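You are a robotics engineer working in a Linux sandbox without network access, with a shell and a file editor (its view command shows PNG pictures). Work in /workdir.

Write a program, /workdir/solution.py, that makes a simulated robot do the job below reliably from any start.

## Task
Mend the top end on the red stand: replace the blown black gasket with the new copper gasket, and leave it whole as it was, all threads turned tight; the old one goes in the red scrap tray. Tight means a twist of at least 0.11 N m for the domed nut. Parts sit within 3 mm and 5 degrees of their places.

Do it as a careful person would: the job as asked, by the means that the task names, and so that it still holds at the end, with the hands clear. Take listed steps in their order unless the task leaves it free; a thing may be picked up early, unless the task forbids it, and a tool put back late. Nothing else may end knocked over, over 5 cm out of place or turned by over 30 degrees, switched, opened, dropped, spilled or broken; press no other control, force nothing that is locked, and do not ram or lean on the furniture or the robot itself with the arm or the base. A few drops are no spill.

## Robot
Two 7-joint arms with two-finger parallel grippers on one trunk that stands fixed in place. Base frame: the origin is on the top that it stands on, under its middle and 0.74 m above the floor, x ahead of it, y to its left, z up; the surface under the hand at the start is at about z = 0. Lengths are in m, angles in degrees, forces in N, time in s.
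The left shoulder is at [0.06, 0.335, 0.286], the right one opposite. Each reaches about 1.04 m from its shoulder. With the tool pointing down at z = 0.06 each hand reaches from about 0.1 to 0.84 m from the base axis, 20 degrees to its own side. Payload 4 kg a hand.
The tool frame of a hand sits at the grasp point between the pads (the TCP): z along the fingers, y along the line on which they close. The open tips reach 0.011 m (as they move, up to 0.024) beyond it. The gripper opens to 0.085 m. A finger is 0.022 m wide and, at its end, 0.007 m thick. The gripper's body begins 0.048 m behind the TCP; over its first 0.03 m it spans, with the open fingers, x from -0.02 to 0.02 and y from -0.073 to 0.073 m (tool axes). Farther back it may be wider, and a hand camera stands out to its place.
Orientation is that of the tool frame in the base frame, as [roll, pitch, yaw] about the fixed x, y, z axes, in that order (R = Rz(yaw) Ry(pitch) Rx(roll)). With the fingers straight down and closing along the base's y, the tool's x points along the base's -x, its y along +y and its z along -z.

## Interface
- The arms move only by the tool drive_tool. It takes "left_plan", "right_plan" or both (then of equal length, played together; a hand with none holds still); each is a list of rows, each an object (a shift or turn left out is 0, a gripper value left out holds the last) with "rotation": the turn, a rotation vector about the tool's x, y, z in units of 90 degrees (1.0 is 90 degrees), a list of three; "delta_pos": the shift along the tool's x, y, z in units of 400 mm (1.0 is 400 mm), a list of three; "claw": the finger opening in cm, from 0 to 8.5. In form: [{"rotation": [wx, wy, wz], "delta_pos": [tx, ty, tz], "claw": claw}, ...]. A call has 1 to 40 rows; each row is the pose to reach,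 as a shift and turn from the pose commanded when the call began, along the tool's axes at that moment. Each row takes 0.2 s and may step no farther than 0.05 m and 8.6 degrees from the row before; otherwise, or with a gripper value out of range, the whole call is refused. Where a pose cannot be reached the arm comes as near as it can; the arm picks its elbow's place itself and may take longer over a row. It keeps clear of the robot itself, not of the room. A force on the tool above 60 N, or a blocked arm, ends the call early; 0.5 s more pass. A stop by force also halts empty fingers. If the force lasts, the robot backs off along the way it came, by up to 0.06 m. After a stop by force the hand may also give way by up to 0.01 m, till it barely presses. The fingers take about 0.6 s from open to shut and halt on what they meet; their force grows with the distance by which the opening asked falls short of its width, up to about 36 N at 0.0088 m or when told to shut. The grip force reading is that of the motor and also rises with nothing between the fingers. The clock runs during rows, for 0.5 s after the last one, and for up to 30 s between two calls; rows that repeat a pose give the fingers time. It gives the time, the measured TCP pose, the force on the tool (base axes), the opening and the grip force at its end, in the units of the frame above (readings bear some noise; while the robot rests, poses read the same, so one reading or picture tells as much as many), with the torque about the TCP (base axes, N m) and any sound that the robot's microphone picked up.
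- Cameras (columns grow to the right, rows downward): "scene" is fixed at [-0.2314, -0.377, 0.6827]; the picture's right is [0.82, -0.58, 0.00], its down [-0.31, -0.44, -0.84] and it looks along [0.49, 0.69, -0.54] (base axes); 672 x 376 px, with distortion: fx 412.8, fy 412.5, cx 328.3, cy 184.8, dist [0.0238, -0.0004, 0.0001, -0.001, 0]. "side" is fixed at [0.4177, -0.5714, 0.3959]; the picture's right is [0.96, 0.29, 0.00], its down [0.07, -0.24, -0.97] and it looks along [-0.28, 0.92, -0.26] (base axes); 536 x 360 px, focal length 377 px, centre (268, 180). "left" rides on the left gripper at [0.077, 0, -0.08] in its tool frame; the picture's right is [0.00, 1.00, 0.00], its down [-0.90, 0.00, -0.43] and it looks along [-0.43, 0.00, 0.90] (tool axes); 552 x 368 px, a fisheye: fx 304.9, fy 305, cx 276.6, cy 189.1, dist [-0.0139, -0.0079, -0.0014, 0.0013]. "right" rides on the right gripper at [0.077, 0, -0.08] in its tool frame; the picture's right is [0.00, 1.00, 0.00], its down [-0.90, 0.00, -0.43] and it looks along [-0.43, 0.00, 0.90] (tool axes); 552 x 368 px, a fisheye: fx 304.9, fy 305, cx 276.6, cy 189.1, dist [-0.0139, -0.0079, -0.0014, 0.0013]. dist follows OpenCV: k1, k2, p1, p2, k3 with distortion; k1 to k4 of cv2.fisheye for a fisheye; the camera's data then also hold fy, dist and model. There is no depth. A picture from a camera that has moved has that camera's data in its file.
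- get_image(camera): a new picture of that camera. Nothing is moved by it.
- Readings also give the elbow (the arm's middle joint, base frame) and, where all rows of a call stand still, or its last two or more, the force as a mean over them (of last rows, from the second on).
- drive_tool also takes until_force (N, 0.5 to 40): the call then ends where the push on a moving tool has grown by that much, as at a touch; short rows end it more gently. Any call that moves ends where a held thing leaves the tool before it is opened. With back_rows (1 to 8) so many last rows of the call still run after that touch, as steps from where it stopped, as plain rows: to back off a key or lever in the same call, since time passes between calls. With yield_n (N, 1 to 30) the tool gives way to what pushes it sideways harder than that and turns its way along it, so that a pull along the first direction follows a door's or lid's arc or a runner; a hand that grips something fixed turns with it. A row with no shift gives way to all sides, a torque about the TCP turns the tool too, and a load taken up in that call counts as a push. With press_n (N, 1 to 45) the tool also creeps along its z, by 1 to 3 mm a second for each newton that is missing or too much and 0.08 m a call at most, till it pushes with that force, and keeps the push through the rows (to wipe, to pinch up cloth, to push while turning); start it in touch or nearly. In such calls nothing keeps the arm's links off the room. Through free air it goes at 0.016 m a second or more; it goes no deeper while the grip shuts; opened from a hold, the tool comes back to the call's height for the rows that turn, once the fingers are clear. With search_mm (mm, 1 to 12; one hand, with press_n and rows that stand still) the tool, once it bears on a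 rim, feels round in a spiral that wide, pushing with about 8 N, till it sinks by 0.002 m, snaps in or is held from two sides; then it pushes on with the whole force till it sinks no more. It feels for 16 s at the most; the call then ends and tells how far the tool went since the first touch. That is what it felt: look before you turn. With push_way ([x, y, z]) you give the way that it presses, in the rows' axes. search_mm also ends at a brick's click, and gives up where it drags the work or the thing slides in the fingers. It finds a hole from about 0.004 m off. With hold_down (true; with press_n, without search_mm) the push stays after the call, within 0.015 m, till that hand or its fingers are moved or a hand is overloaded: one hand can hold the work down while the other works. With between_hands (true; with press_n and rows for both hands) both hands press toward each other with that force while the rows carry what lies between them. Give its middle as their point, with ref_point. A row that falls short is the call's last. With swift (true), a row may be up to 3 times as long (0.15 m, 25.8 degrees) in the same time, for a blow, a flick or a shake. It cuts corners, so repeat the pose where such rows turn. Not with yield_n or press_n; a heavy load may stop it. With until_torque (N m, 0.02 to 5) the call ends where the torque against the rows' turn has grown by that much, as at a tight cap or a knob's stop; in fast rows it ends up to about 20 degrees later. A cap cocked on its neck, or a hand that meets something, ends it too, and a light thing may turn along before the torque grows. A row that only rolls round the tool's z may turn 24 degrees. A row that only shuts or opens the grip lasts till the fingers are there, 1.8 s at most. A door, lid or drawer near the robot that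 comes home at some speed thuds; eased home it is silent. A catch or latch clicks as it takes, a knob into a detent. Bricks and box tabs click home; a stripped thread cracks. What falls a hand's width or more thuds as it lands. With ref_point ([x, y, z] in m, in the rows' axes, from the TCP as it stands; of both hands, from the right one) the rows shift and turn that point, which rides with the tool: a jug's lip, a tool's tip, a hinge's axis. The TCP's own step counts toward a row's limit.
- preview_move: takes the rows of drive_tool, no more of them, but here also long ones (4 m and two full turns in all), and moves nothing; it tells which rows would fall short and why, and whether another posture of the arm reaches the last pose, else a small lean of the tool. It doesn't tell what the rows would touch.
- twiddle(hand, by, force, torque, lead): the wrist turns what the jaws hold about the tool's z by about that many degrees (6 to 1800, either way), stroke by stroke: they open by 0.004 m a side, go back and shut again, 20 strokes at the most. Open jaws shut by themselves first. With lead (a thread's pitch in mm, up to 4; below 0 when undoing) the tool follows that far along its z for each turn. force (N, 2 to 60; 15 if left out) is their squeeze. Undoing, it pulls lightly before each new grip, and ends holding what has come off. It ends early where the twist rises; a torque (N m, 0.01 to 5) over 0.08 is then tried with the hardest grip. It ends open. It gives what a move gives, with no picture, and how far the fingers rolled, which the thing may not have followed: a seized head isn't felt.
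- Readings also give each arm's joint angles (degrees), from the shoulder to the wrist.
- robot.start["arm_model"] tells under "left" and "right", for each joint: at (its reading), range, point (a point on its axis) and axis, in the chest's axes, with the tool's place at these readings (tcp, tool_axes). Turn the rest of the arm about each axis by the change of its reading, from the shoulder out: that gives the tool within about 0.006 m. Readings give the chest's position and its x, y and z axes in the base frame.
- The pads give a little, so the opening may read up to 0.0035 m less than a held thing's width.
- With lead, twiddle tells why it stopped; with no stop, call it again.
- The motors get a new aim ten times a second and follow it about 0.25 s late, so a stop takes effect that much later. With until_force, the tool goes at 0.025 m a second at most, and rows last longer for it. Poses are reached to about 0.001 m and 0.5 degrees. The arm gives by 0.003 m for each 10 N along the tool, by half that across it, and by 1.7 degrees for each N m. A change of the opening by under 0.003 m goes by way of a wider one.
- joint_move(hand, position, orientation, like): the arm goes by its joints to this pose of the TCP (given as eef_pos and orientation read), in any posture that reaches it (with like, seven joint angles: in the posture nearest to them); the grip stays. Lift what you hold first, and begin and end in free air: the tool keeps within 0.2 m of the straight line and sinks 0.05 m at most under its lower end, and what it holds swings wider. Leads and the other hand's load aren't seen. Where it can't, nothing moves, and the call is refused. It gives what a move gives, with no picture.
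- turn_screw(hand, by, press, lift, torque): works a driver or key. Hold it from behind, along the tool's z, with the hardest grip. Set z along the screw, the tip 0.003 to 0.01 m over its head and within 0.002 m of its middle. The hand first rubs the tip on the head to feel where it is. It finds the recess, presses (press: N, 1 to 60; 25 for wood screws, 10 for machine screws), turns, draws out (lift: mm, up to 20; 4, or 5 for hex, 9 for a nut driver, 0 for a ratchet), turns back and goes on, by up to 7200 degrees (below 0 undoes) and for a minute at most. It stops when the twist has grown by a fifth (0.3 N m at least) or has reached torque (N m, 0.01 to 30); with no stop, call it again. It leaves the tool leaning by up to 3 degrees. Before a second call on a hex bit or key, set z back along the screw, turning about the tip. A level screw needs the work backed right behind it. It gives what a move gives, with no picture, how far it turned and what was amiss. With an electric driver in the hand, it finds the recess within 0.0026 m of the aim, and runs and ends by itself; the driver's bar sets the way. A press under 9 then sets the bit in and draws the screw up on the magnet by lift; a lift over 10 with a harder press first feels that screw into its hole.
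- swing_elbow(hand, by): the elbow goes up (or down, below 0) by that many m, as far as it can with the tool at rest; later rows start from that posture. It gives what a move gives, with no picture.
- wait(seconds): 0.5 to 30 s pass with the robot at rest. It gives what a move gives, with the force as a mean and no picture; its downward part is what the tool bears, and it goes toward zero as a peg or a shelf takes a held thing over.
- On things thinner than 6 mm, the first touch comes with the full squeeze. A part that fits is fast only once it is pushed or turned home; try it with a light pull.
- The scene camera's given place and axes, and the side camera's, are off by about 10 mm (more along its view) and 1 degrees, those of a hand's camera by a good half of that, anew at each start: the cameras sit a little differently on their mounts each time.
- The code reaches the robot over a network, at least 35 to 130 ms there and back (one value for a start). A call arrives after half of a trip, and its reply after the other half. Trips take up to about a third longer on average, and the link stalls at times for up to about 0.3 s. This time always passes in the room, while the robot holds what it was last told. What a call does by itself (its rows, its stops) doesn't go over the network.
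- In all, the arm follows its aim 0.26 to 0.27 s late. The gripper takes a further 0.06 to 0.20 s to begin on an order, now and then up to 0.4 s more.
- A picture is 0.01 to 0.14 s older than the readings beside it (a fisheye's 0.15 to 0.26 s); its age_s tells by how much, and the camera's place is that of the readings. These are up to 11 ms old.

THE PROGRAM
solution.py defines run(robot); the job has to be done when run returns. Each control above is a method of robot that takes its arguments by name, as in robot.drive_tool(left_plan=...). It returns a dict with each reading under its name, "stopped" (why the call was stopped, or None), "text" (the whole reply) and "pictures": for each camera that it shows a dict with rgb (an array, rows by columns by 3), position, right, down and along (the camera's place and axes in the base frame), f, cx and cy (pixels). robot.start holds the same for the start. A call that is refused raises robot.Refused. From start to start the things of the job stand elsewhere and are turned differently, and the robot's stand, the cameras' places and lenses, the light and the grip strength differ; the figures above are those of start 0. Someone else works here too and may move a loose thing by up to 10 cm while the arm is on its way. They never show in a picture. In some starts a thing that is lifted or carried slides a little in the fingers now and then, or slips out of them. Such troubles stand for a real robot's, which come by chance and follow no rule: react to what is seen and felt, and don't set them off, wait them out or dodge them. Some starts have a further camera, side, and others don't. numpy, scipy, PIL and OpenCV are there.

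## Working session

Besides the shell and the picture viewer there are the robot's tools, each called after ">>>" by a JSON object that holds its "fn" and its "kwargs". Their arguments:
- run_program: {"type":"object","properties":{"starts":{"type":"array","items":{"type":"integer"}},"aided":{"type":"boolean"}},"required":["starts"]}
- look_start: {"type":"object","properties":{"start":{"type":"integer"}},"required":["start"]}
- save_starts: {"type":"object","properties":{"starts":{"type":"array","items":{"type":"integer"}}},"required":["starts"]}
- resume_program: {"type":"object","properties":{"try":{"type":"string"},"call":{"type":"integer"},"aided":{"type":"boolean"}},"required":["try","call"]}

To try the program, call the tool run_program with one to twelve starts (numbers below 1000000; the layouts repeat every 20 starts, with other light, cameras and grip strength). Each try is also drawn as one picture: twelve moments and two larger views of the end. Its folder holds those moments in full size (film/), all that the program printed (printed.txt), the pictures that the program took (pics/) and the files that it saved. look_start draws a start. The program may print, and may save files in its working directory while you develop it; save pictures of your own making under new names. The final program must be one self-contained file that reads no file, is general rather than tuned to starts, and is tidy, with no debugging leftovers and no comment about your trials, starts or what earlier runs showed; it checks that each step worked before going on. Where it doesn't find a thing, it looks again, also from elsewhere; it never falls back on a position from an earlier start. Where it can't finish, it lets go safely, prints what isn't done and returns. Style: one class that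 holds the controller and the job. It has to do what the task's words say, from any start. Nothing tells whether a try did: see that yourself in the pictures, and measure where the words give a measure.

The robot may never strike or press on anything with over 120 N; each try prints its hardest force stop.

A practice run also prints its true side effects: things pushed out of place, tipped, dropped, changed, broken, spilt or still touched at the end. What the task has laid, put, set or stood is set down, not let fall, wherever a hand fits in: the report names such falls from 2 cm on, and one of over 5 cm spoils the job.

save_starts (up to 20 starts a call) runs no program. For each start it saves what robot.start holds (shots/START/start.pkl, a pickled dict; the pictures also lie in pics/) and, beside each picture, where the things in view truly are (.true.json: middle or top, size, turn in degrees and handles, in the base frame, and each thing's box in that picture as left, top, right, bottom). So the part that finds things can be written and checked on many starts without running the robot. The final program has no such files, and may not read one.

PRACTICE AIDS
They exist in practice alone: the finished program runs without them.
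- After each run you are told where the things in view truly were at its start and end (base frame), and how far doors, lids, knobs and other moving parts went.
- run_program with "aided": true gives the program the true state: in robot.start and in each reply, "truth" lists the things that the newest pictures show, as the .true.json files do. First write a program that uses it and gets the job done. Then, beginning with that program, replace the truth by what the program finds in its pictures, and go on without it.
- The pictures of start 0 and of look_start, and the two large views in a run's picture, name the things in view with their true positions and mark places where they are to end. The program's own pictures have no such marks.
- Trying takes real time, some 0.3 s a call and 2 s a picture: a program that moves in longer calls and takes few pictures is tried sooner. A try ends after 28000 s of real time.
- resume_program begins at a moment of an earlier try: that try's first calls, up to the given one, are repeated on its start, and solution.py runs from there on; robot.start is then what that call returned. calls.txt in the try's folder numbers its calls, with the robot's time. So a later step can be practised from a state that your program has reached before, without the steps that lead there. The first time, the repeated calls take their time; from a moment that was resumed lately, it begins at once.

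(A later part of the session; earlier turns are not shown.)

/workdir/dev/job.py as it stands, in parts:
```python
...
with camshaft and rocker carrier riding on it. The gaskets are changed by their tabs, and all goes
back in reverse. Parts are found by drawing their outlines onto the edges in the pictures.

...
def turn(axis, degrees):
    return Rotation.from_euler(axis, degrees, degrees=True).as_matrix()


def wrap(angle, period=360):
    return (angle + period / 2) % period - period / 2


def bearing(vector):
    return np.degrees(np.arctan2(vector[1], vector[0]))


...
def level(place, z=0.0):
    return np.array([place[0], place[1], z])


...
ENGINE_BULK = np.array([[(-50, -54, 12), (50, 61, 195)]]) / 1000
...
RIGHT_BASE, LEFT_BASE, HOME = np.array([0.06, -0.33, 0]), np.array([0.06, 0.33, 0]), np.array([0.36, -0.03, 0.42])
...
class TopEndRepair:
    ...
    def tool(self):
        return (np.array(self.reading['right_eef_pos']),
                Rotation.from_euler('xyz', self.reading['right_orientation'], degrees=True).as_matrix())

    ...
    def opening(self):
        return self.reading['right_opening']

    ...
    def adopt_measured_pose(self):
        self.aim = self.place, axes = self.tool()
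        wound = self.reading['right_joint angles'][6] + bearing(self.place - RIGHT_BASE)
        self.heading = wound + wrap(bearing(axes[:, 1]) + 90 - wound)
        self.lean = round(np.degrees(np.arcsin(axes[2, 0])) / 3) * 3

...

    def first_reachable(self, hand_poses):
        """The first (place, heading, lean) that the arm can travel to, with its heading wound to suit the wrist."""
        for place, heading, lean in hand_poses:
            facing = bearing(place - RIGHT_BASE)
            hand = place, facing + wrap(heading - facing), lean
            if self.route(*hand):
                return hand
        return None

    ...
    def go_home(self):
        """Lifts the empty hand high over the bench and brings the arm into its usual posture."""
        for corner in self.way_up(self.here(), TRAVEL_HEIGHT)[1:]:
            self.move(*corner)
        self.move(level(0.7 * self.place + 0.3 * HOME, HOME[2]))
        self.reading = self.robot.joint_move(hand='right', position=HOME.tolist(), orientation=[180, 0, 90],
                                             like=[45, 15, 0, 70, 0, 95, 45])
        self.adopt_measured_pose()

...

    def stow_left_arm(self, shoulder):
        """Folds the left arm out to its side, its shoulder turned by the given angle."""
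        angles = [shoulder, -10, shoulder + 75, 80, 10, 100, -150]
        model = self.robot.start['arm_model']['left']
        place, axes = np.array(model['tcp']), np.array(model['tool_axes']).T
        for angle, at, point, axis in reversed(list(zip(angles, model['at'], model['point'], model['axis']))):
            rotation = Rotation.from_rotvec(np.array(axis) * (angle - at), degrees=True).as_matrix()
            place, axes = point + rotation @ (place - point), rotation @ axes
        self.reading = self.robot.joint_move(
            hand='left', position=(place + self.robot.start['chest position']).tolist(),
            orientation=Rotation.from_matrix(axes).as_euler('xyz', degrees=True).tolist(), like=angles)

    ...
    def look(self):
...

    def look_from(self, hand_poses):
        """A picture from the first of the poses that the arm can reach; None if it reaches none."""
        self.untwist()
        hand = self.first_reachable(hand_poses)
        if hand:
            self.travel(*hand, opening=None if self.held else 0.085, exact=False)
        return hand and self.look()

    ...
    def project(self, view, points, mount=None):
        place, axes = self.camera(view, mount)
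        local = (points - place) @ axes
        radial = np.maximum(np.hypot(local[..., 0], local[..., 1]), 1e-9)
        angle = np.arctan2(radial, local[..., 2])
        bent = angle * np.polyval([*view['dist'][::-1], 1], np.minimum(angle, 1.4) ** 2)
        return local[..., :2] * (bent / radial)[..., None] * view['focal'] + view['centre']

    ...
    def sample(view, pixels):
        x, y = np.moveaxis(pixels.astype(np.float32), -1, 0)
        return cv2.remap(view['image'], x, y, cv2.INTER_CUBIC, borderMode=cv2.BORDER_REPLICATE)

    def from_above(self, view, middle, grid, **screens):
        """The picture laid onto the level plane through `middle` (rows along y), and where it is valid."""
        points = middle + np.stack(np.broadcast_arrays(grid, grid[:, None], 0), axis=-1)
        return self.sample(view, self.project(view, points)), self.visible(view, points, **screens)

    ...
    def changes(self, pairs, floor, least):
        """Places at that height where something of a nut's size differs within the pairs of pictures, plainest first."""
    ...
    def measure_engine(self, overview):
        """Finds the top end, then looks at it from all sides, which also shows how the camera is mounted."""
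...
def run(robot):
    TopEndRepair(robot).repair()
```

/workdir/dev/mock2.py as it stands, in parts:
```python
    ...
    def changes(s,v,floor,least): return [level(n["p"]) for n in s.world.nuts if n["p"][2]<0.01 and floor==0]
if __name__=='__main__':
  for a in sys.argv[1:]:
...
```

View /tmp/m218.png

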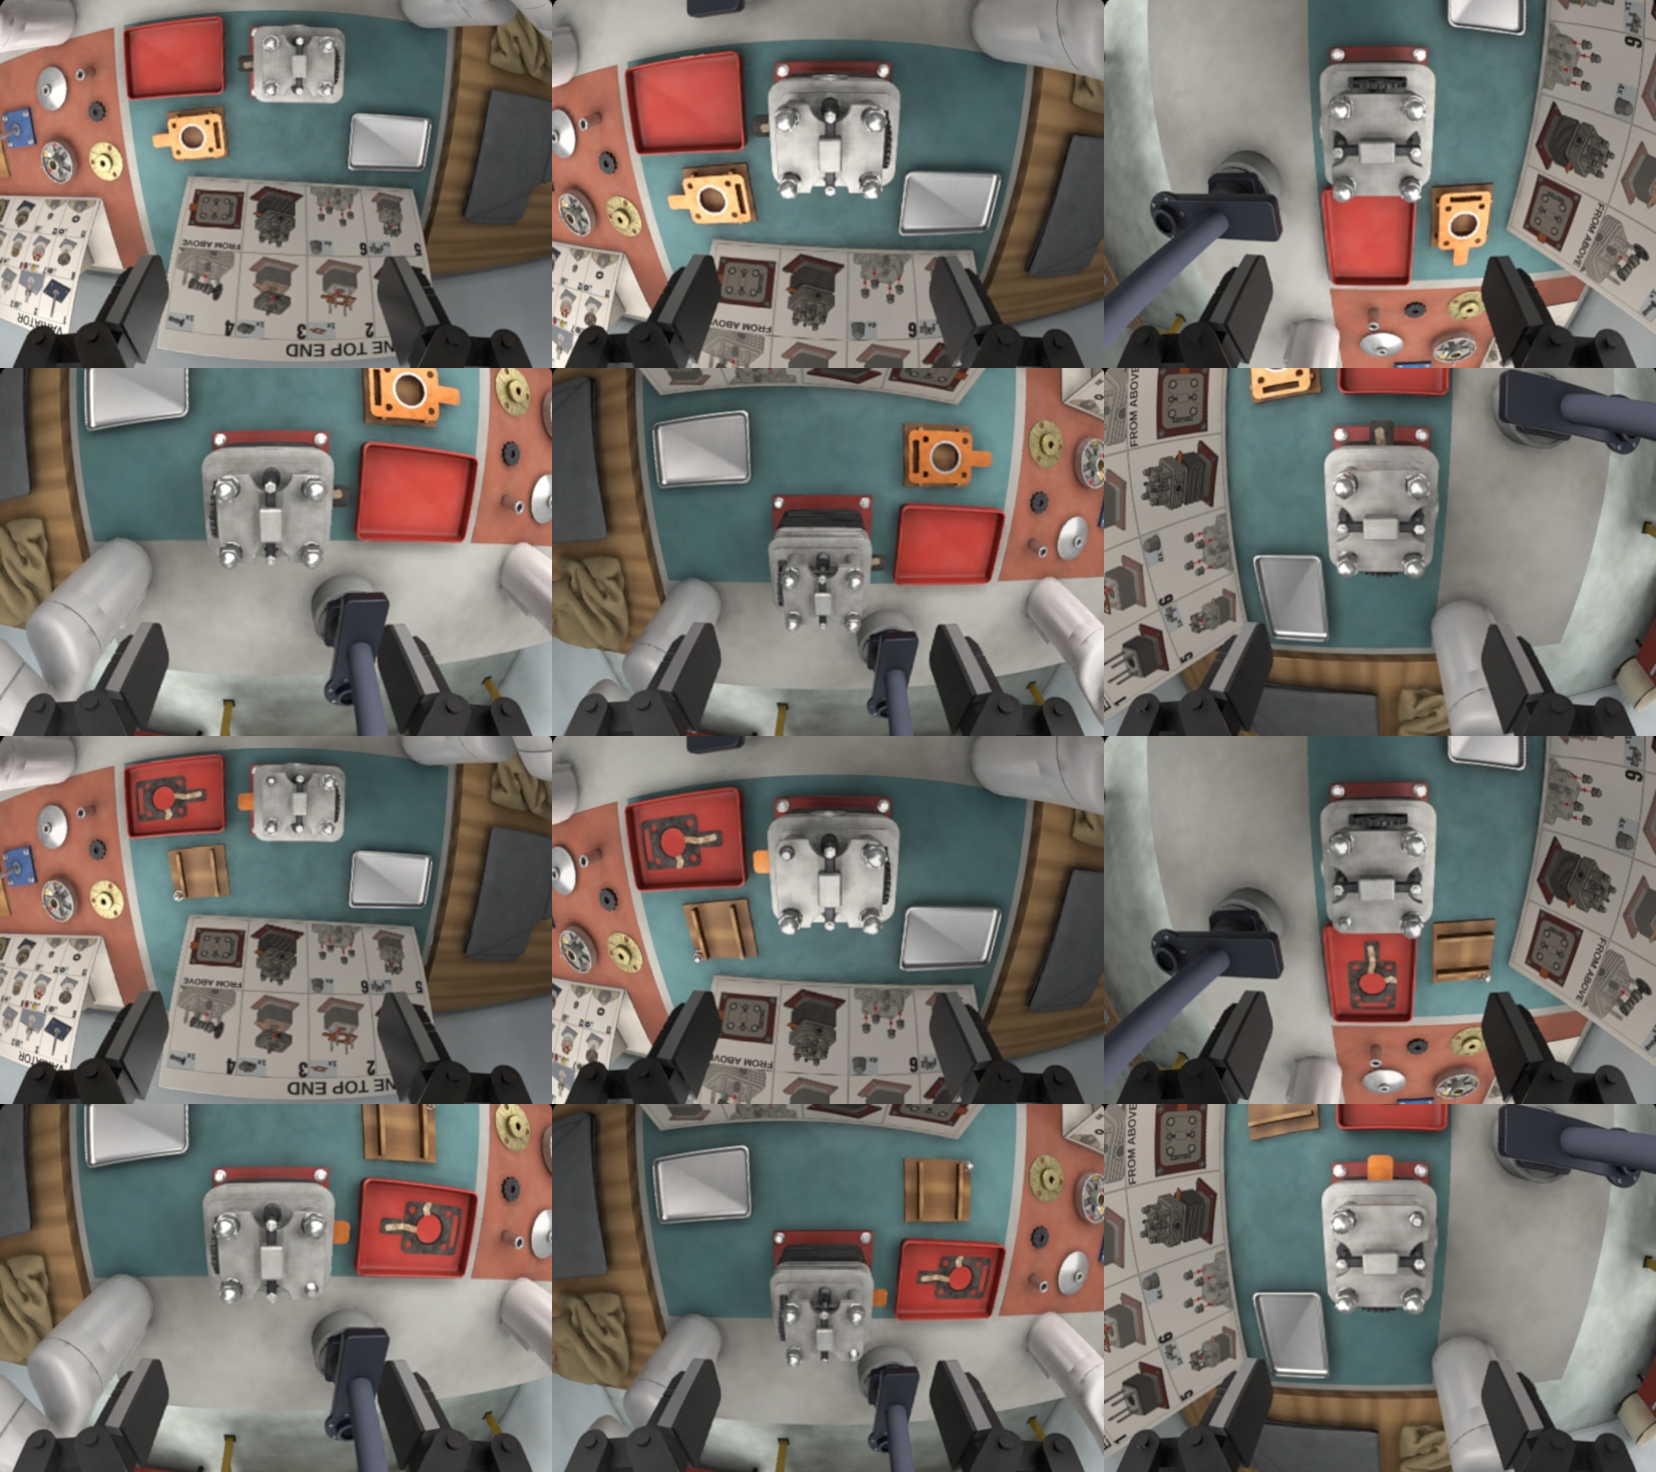

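```bash
cd /workdir/dev; cat > y1.py <<'E'
"""Rebuilds the controller's state from the pictures of a clean run."""
import json, types, pickle, sys, glob
import numpy as np, cv2
from PIL import Image
from scipy.spatial.transform import Rotation
import job
from job import *
CAM = np.array([[0,1,0],[-0.9031,0,-0.4295],[-0.4295,0,0.9031]]).T
def load(run, n):
    p = json.load(open(f'/workdir/runs/{run}/pics/{n}_right.json'))
    p['rgb'] = np.array(Image.open(f'/workdir/runs/{run}/pics/{n}_right.png').convert('RGB'))
    A = np.array([p['right'], p['down'], p['along']]).T @ CAM.T
    A = Rotation.from_matrix(A).as_matrix()
    pos = np.array(p['position']) - A @ [0.077, 0, -0.08]
    h = bearing(A[:, 1]) + 90; f = bearing(pos - RIGHT_BASE)
    p.update({'right_eef_pos': pos.tolist(), 'right_orientation': Rotation.from_matrix(A).as_euler('xyz', degrees=True).tolist(),
              'right_opening': 0.085, 'right_joint angles': [f, 0, 0, 70, 0, 90, wrap(h - f)]})
    return p
def view_of(c, p):
    real, reading = c.robot, c.reading
    c.robot = types.SimpleNamespace(get_image=lambda camera: {'pictures': {'right': p}}); c.reading = p
    c.adopt_measured_pose(); v = c.look(); c.robot, c.reading = real, reading
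    return v
def rebuild(run):
    names = sorted(f.split('/')[-1][:3] for f in glob.glob(f'/workdir/runs/{run}/pics/*_right.png'))[1:7]
    ps = [load(run, n) for n in names]
    c = TopEndRepair(types.SimpleNamespace(start=ps[0]))
    it = iter(ps[1:])
    c.look_from = lambda poses: view_of(c, next(it))
    c.stow_left_arm = lambda s: None
    c.first_reachable = lambda poses: next(iter(poses), None)
    assert c.measure_engine(view_of(c, ps[0]))
    for k in ('look_from', 'stow_left_arm', 'first_reachable'): delattr(c, k)
    return c
if __name__ == '__main__':
    c = rebuild('048_start218')
    print(c.engine, c.mount, c.poses['rest'][0])
    pickle.dump((c.mount, c.engine, c.poses, c.bench, c.taken, c.overviews), open('st218.pkl', 'wb'))
    now = [view_of(c, load('048_start218', n)) for n in ['493','497','502','506','510','514']]
    for pl in c.changes(list(zip(now, c.overviews)), 0, 0.03): print(pl.round(3))
    grid = np.arange(-90, 91) * 0.001
    rows = []
    for vs in (c.overviews, now):
        ims = []
        for v in vs:
            im, ok = c.from_above(v, level(c.poses['rest'][0], 0.014), grid)
            ims.append(np.clip(im * ok[..., None] * 130, 0, 255)[::-1])
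        rows.append(np.hstack(ims))
    Image.fromarray(np.uint8(np.vstack(rows))).resize((181*6*3//2, 181*3)).save('/tmp/r218.png')
E
python y1.py
```

```text
(array([0.1854425 , 0.10378839, 0.        ]), array([[ 0.999997  , -0.00245066,  0.        ],
       [ 0.00245066,  0.999997  ,  0.        ],
       [ 0.        ,  0.        ,  1.        ]])) [ 0.00116588 -0.00383547  0.00249893 -0.00603481  0.00281915 -0.003938  ] [ 0.30567672 -0.05748293  0.02312825]
[ 0.266 -0.012  0.   ]
[0.171 0.024 0.   ]
[0.13  0.086 0.   ]
[0.208 0.045 0.   ]
[0.438 0.394 0.   ]
[0.456 0.089 0.   ]
[0.208 0.023 0.   ]
[ 0.019 -0.039  0.   ]
[0.369 0.256 0.   ]
[0.163 0.045 0.   ]
[0.13  0.004 0.   ]
[0.151 0.006 0.   ]
[0.515 0.28  0.   ]
[0.44  0.073 0.   ]
[0.13  0.141 0.   ]
[0.367 0.297 0.   ]
[0.367 0.232 0.   ]
[ 0.354 -0.035  0.   ]
[0.466 0.068 0.   ]
[0.461 0.298 0.   ]
[0.487 0.398 0.   ]
[0.502 0.401 0.   ]
```

View /tmp/r218.png

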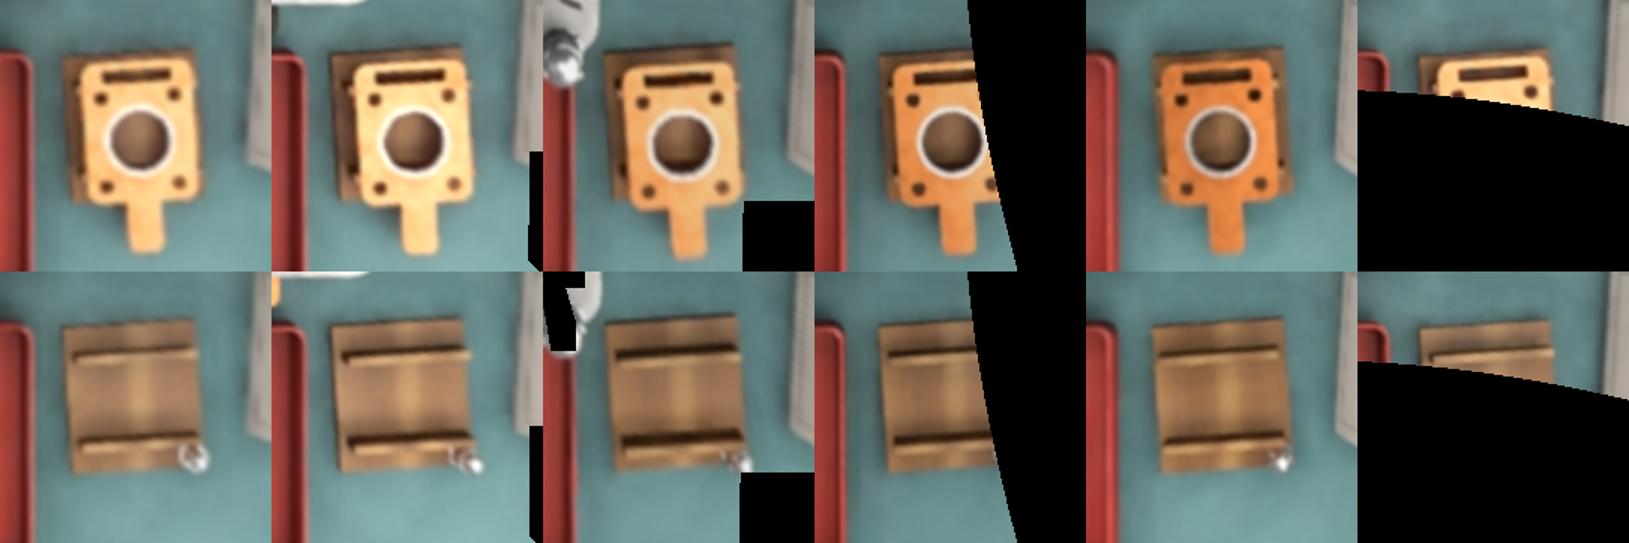

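```bash
cd /workdir/dev; cat > y2.py <<'E'
from y1 import *
from multiprocessing import Pool
def glints(c, views, middle):
    grid = np.arange(-90, 91) * 0.001
    total, count = 0, 0.5
    for view in views:
        image, valid = c.from_above(view, level(middle, 0.012), grid, bulk=(c.engine, ENGINE_BULK))
        grey = np.log(np.maximum(image.min(2), 0) + 0.1)
        spot = cv2.GaussianBlur(cv2.morphologyEx(grey, cv2.MORPH_TOPHAT, np.ones((25, 25))), (0, 0), 4)
        total, count = total + spot * valid, count + valid
    return total / count, grid
def one(run):
    c = rebuild(run)
    names = sorted(f.split('/')[-1][:3] for f in glob.glob(f'/workdir/runs/{run}/pics/*_right.png'))[7:]
    pos = {n: np.array(json.load(open(f'/workdir/runs/{run}/pics/{n}_right.json'))['position']) for n in names}
    out = None
    for i in range(len(names) - 5):
        if all(np.linalg.norm(pos[names[i + k]] - c.overviews[k]['position']) < 0.01 for k in range(6)):
            out = names[i:i + 6]; break
    if not out: return run, None
    now = [view_of(c, load(run, n)) for n in out]
    return run, (c.mount, c.engine, c.poses, c.bench, c.taken, c.overviews, now, out)
if __name__ == '__main__':
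    runs = [r.split('/')[-2] for r in glob.glob('/workdir/runs/0[34][0-9]_start*/printed.txt') if 'not where it should' in open(r).read() and r.split('/')[-2][:3] in ('039','047','048','034')]
    with Pool(6) as p: res = p.map(one, sorted(runs))
    res = {r: v for r, v in res if v}
    print({r: v[-1][0] for r, v in res.items()})
    pickle.dump(res, open('after.pkl', 'wb'))
E
nproc; timeout 550 python y2.py
```

```text
2
{'034_start178': '381', '034_start179': '428', '034_start180': '326', '039_start188': '351', '039_start194': '181', '039_start195': '401', '039_start196': '318', '047_start178': '432', '047_start180': '494', '047_start194': '468', '047_start195': '370', '048_start209': '336', '048_start212': '394', '048_start213': '417', '048_start215': '470', '048_start217': '077', '048_start218': '493'}
```

```bash
cd /workdir/dev; cat > y3.py <<'E'
from y1 import *
from scipy import ndimage
res = pickle.load(open('after.pkl', 'rb'))
def glints(c, views, middle):
    grid = np.arange(-90, 91) * 0.001
    total, count = 0, 1
    for view in views:
        image, valid = c.from_above(view, level(middle, 0.012), grid, bulk=(c.engine, ENGINE_BULK))
        grey = np.log(np.maximum(image.min(2), 0) + 0.1)
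        spot = cv2.GaussianBlur(cv2.morphologyEx(grey, cv2.MORPH_TOPHAT, np.ones((25, 25))) * valid, (0, 0), 4)
        spot = np.maximum(spot - cv2.GaussianBlur(spot, (0, 0), 9), 0)
        total, count = total + spot * valid, count + valid
    return total / count, grid
tiles = []
for run, (mount, engine, poses, bench, taken, overviews, now, names) in res.items():
    c = TopEndRepair.__new__(TopEndRepair); c.mount, c.engine, c.poses = mount, engine, poses
    col = []
    for key in ('rest', 'scrap tray'):
        m = poses[key][0]
        pl, grid = glints(c, now, m)
        peaks = np.argwhere((pl == ndimage.maximum_filter(pl, 21)) & (pl > 0.05))
        peaks = sorted(peaks, key=lambda p: -pl[tuple(p)])[:4]
        print(run, key, [(round(float(pl[tuple(p)]), 2), int(grid[p[1]] * 1000), int(grid[p[0]] * 1000)) for p in peaks])
        im, ok = c.from_above(now[0], level(m, 0.012), grid)
        col += [np.clip(im * 130, 0, 255)[::-1], np.dstack([np.clip(pl * 900, 0, 255)] * 3)[::-1]]
    tiles.append(np.vstack(col))
tiles += [tiles[0] * 0]
Image.fromarray(np.uint8(np.vstack([np.hstack(tiles[:9]), np.hstack(tiles[9:18])]))).save('/tmp/gl.png')
E
python y3.py
```

```text
034_start178 rest [(0.22, 90, -75), (0.16, 90, 82), (0.16, 90, -22), (0.12, 2, 51)]
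034_start178 scrap tray [(0.3, 27, -7), (0.26, 0, 44), (0.23, -1, 11), (0.22, 1, 28)]
034_start179 rest [(0.25, -63, -43), (0.17, 78, 36), (0.08, -8, 49), (0.06, -23, 22)]
034_start179 scrap tray [(0.24, 28, -6), (0.22, 0, 44), (0.19, 3, 27), (0.18, 0, 11)]
034_start180 rest [(0.33, -61, -26), (0.33, 16, 79), (0.25, 90, 69), (0.2, 90, 33)]
034_start180 scrap tray [(0.32, 90, -7), (0.28, -25, 14), (0.25, 3, -36), (0.21, 53, 90)]
039_start188 rest [(0.3, -80, 61), (0.21, 90, 90), (0.21, 90, 56), (0.21, 71, -4)]
039_start188 scrap tray [(0.27, -26, 13), (0.26, 3, -38), (0.26, 54, 90), (0.22, 3, -7)]
039_start194 rest [(0.28, -24, 38), (0.28, 19, -18), (0.28, -80, 15), (0.25, -15, -16)]
039_start194 scrap tray [(0.18, 57, -90), (0.16, 55, 90), (0.15, -48, -90), (0.12, 90, -90)]
039_start195 rest [(0.28, -48, 90), (0.11, 90, -67), (0.09, -11, 37), (0.09, 83, 77)]
039_start195 scrap tray [(0.29, 25, -6), (0.26, -2, 45), (0.22, -2, 13), (0.21, 0, 29)]
039_start196 rest [(0.31, 51, 90), (0.23, 90, 71), (0.23, 90, 18), (0.18, 80, -41)]
039_start196 scrap tray [(0.29, -26, 13), (0.26, 2, -37), (0.23, 58, -90), (0.22, 55, 90)]
047_start178 rest [(0.16, 90, -73), (0.15, 90, -21), (0.15, 90, 81), (0.12, 3, 51)]
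047_start178 scrap tray [(0.29, 25, -7), (0.25, -2, 44), (0.23, -3, 11), (0.21, 0, 27)]
047_start180 rest [(0.32, -51, -90), (0.24, 90, 86), (0.09, -4, 51), (0.07, -21, 27)]
047_start180 scrap tray [(0.29, -26, 12), (0.25, 3, -38), (0.21, 53, 90), (0.2, 1, -21)]
047_start194 rest [(0.28, -80, 15), (0.07, -90, -44), (0.07, -17, 34), (0.06, -21, -25)]
047_start194 scrap tray [(0.31, 29, -8), (0.26, 1, 43), (0.22, 3, 26), (0.21, 0, 10)]
047_start195 rest [(0.41, -45, 90), (0.12, 90, -67), (0.09, -11, 37), (0.08, -33, -20)]
047_start195 scrap tray [(0.29, 25, -7), (0.25, -3, 44), (0.22, -3, 12), (0.22, -1, 28)]
048_start209 rest [(0.29, -90, -23), (0.29, -36, 90), (0.14, 90, 90), (0.12, 90, 8)]
048_start209 scrap tray [(0.28, -27, 12), (0.22, 0, -38), (0.19, -1, -21), (0.19, 1, -7)]
048_start212 rest [(0.29, -60, 46), (0.13, -90, 90), (0.07, -29, -21), (0.07, 10, -32)]
048_start212 scrap tray [(0.27, 26, -10), (0.27, 90, 82), (0.23, -1, 41), (0.2, 1, 24)]
048_start213 rest [(0.11, -90, -90), (0.1, -64, -24), (0.1, -90, 61), (0.1, 11, 49)]
048_start213 scrap tray [(0.28, -26, 13), (0.26, 3, -38), (0.21, 56, 90), (0.2, 1, -21)]
048_start215 rest [(0.24, -76, -4), (0.1, -33, -20), (0.1, 83, 78), (0.09, 90, -67)]
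048_start215 scrap tray [(0.29, 27, -7), (0.25, 0, 45), (0.23, 0, 12), (0.23, 54, 90)]
048_start217 rest [(0.44, -18, 39), (0.37, -17, -20), (0.29, -90, -90), (0.24, -90, -56)]
048_start217 scrap tray [(0.17, 54, 90), (0.16, 57, -90), (0.16, 68, -35), (0.15, -47, -90)]
048_start218 rest [(0.17, 44, -39), (0.12, -90, 48), (0.11, 90, 80), (0.09, 90, -21)]
048_start218 scrap tray [(0.33, 28, -9), (0.26, 0, 41), (0.22, -1, 8), (0.22, 2, 25)]
```

View /tmp/gl.png

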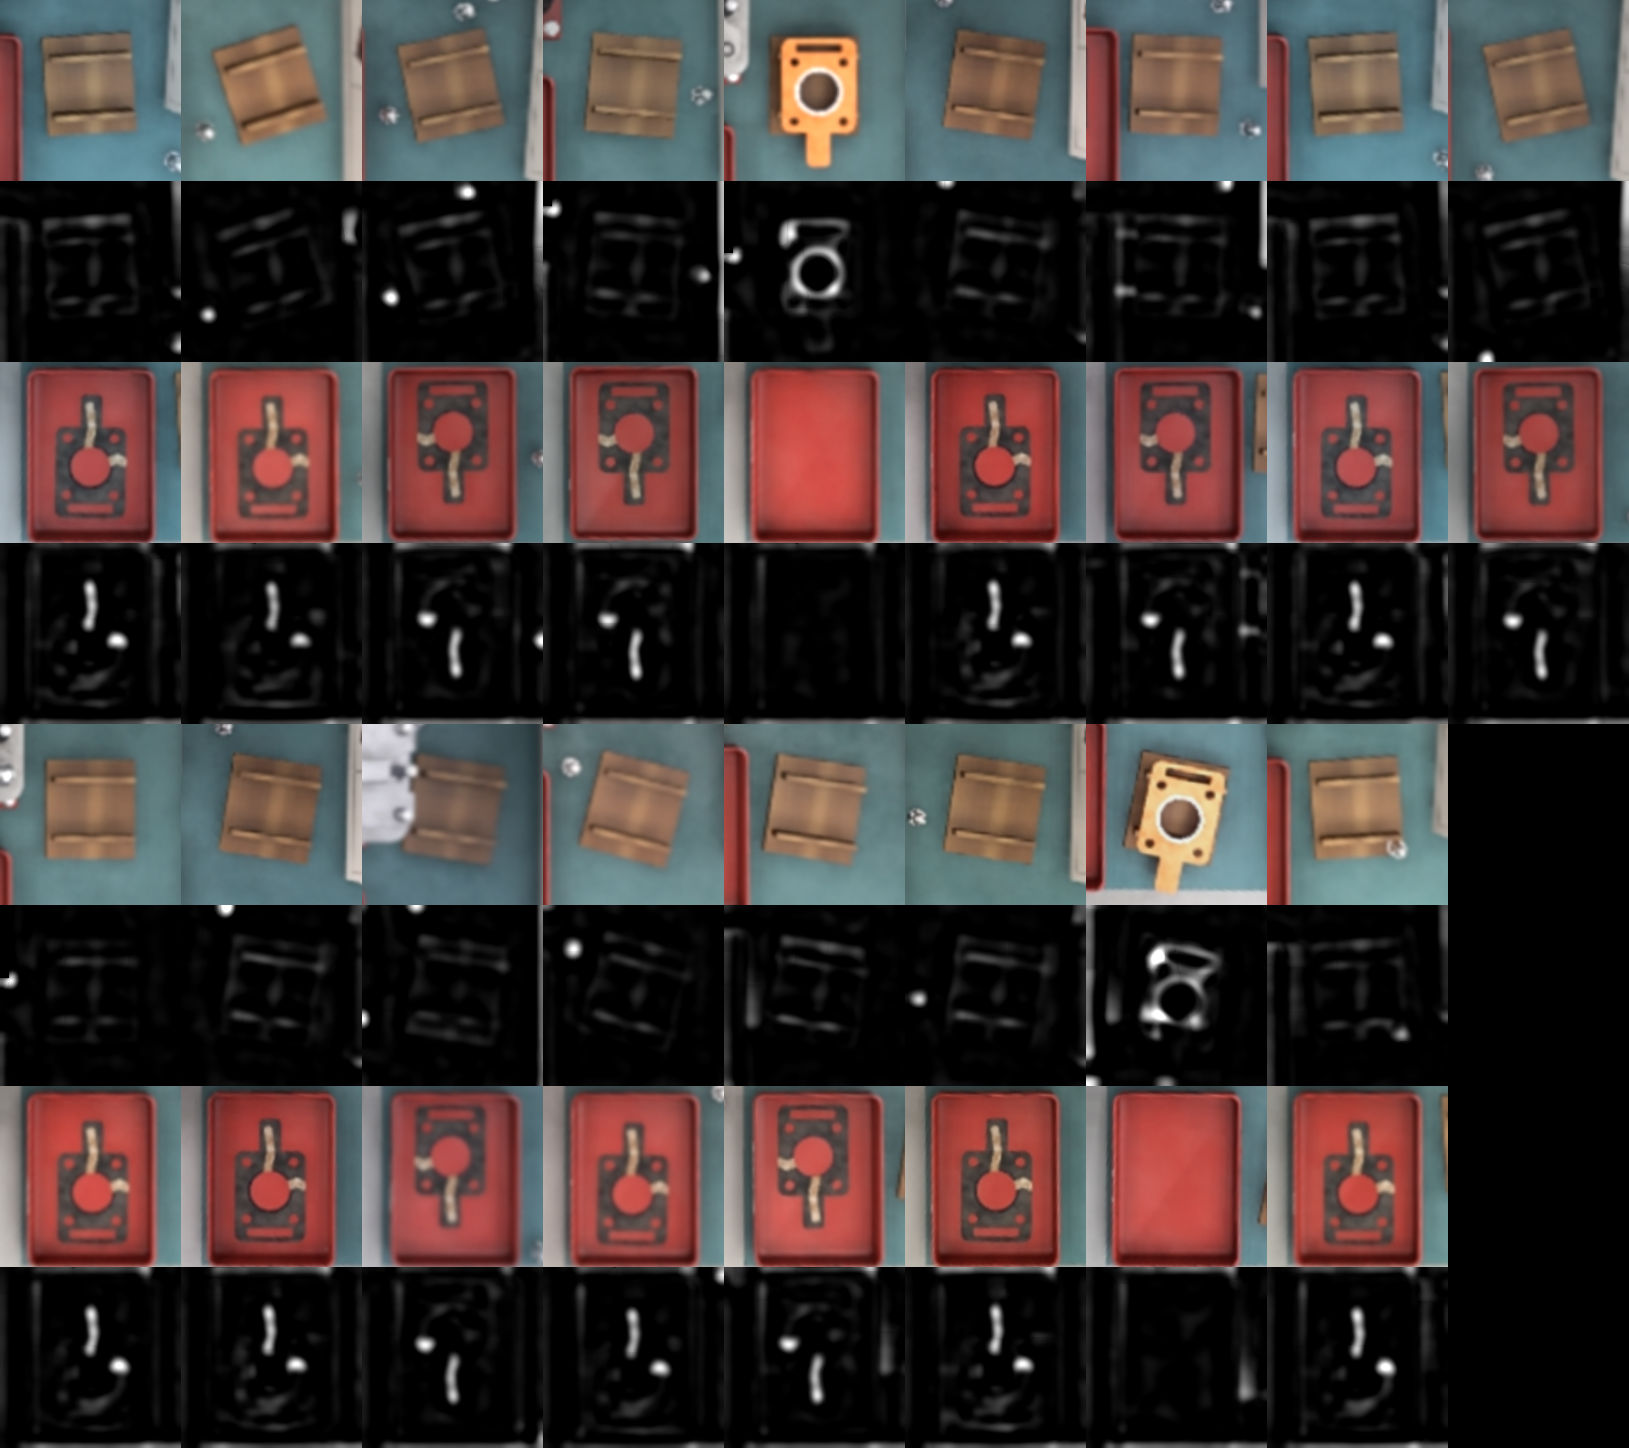

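```bash
cd /workdir/dev; python - <<'E'
import json,glob,pickle,numpy as np
from y1 import *
f=sorted(glob.glob('/workdir/shots/*/*.true.json')+glob.glob('/workdir/pics/*.true.json')+glob.glob('/workdir/shots/*/*/*.true.json'))
for g in f:
    t=json.load(open(g)); t=t if isinstance(t,list) else t.get('things',t)
    r=[x for x in t if 'rest' in str(x)[:80]]
    if r: print(g,r); break
res = pickle.load(open('after.pkl', 'rb'))
tiles=[]
for run,(mount, engine, poses, bench, taken, overviews, now, names) in res.items():
    if run in ('039_start194','048_start217'): continue
    c = TopEndRepair.__new__(TopEndRepair); c.mount, c.engine, c.poses = mount, engine, poses
    p,A=poses['rest']; g=np.arange(-60,61,0.5)/1000
    pts=level(p,0.02)+np.stack(np.broadcast_arrays(g,g[:,None],0),-1)@turn('z',bearing(A[:,0])).T
    im=np.clip(c.sample(now[0],c.project(now[0],pts))*150,0,255)
    for y in (-22.5,33.5): im[int((y+60)*2),::4]=(0,0,255)
    tiles.append(im[::-1])
Image.fromarray(np.uint8(np.vstack([np.hstack(tiles[i:i+5]) for i in (0,5,10)]))).save('/tmp/rails.png')
E
cat x13.py
```

```text
/workdir/shots/0/pics/000_left.true.json [{'name': 'wooden gasket rest', 'centre': [0.325, 0.038, 0.01], 'size': [0.1, 0.09, 0.02], 'yaw': -78.0, 'tilt': 0, 'foot_top_z': [0.0, 0.02], 'box': [36, 64, 91, 126]}]

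class Dropper(TopEndRepair):
    drops, rng = 0, None
    def drive(self, way, **options):
        z = [w[0][2] for w in way]
        if (self.drops and not self.held and not options and len(way) > 12 and self.holds(NUT_WIDTH)
                and self.reading['right_grasp_force'] > 10 and max(z) - min(z) > 0.1):
            k = int(self.rng.integers(3, min(len(way) - 3, 30))); self.drops -= 1; wide = self.opening() + 0.008
            super().drive(way[:k] + [(*w[:3], wide) for w in way[k:k + 2]])
            print('DROP', k, len(way), fmt(self.tool()[0]), 'engine', fmt(self.engine[0]), file=LOG)
            super().drive([(*self.here(), 0.0)] * 3); self.reading = {**self.reading, "stopped": "left the tool"}
            return False
        return super().drive(way, **options)
def run(robot):
    spy = Spy(robot); c = Dropper(spy); c.rng = np.random.default_rng(int(robot.start['pictures']['right']['rgb'].sum()) % 100000)
    try:
        c.survey(); nut = c.nuts[int(c.rng.integers(4))]; c.take_from_stud(nut, NUT_SEAT)
        c.drops = 1; c.park_nut(nut); print('parked')
        c.drops = 1
        for _ in range(10):
            if c.fetch_nut(nut):
                if c.start_nut(nut): print('started'); break
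                c.park_nut(nut)
    except Exception as e:
        print(repr(e)); print(traceback.format_exc(), file=LOG)
```

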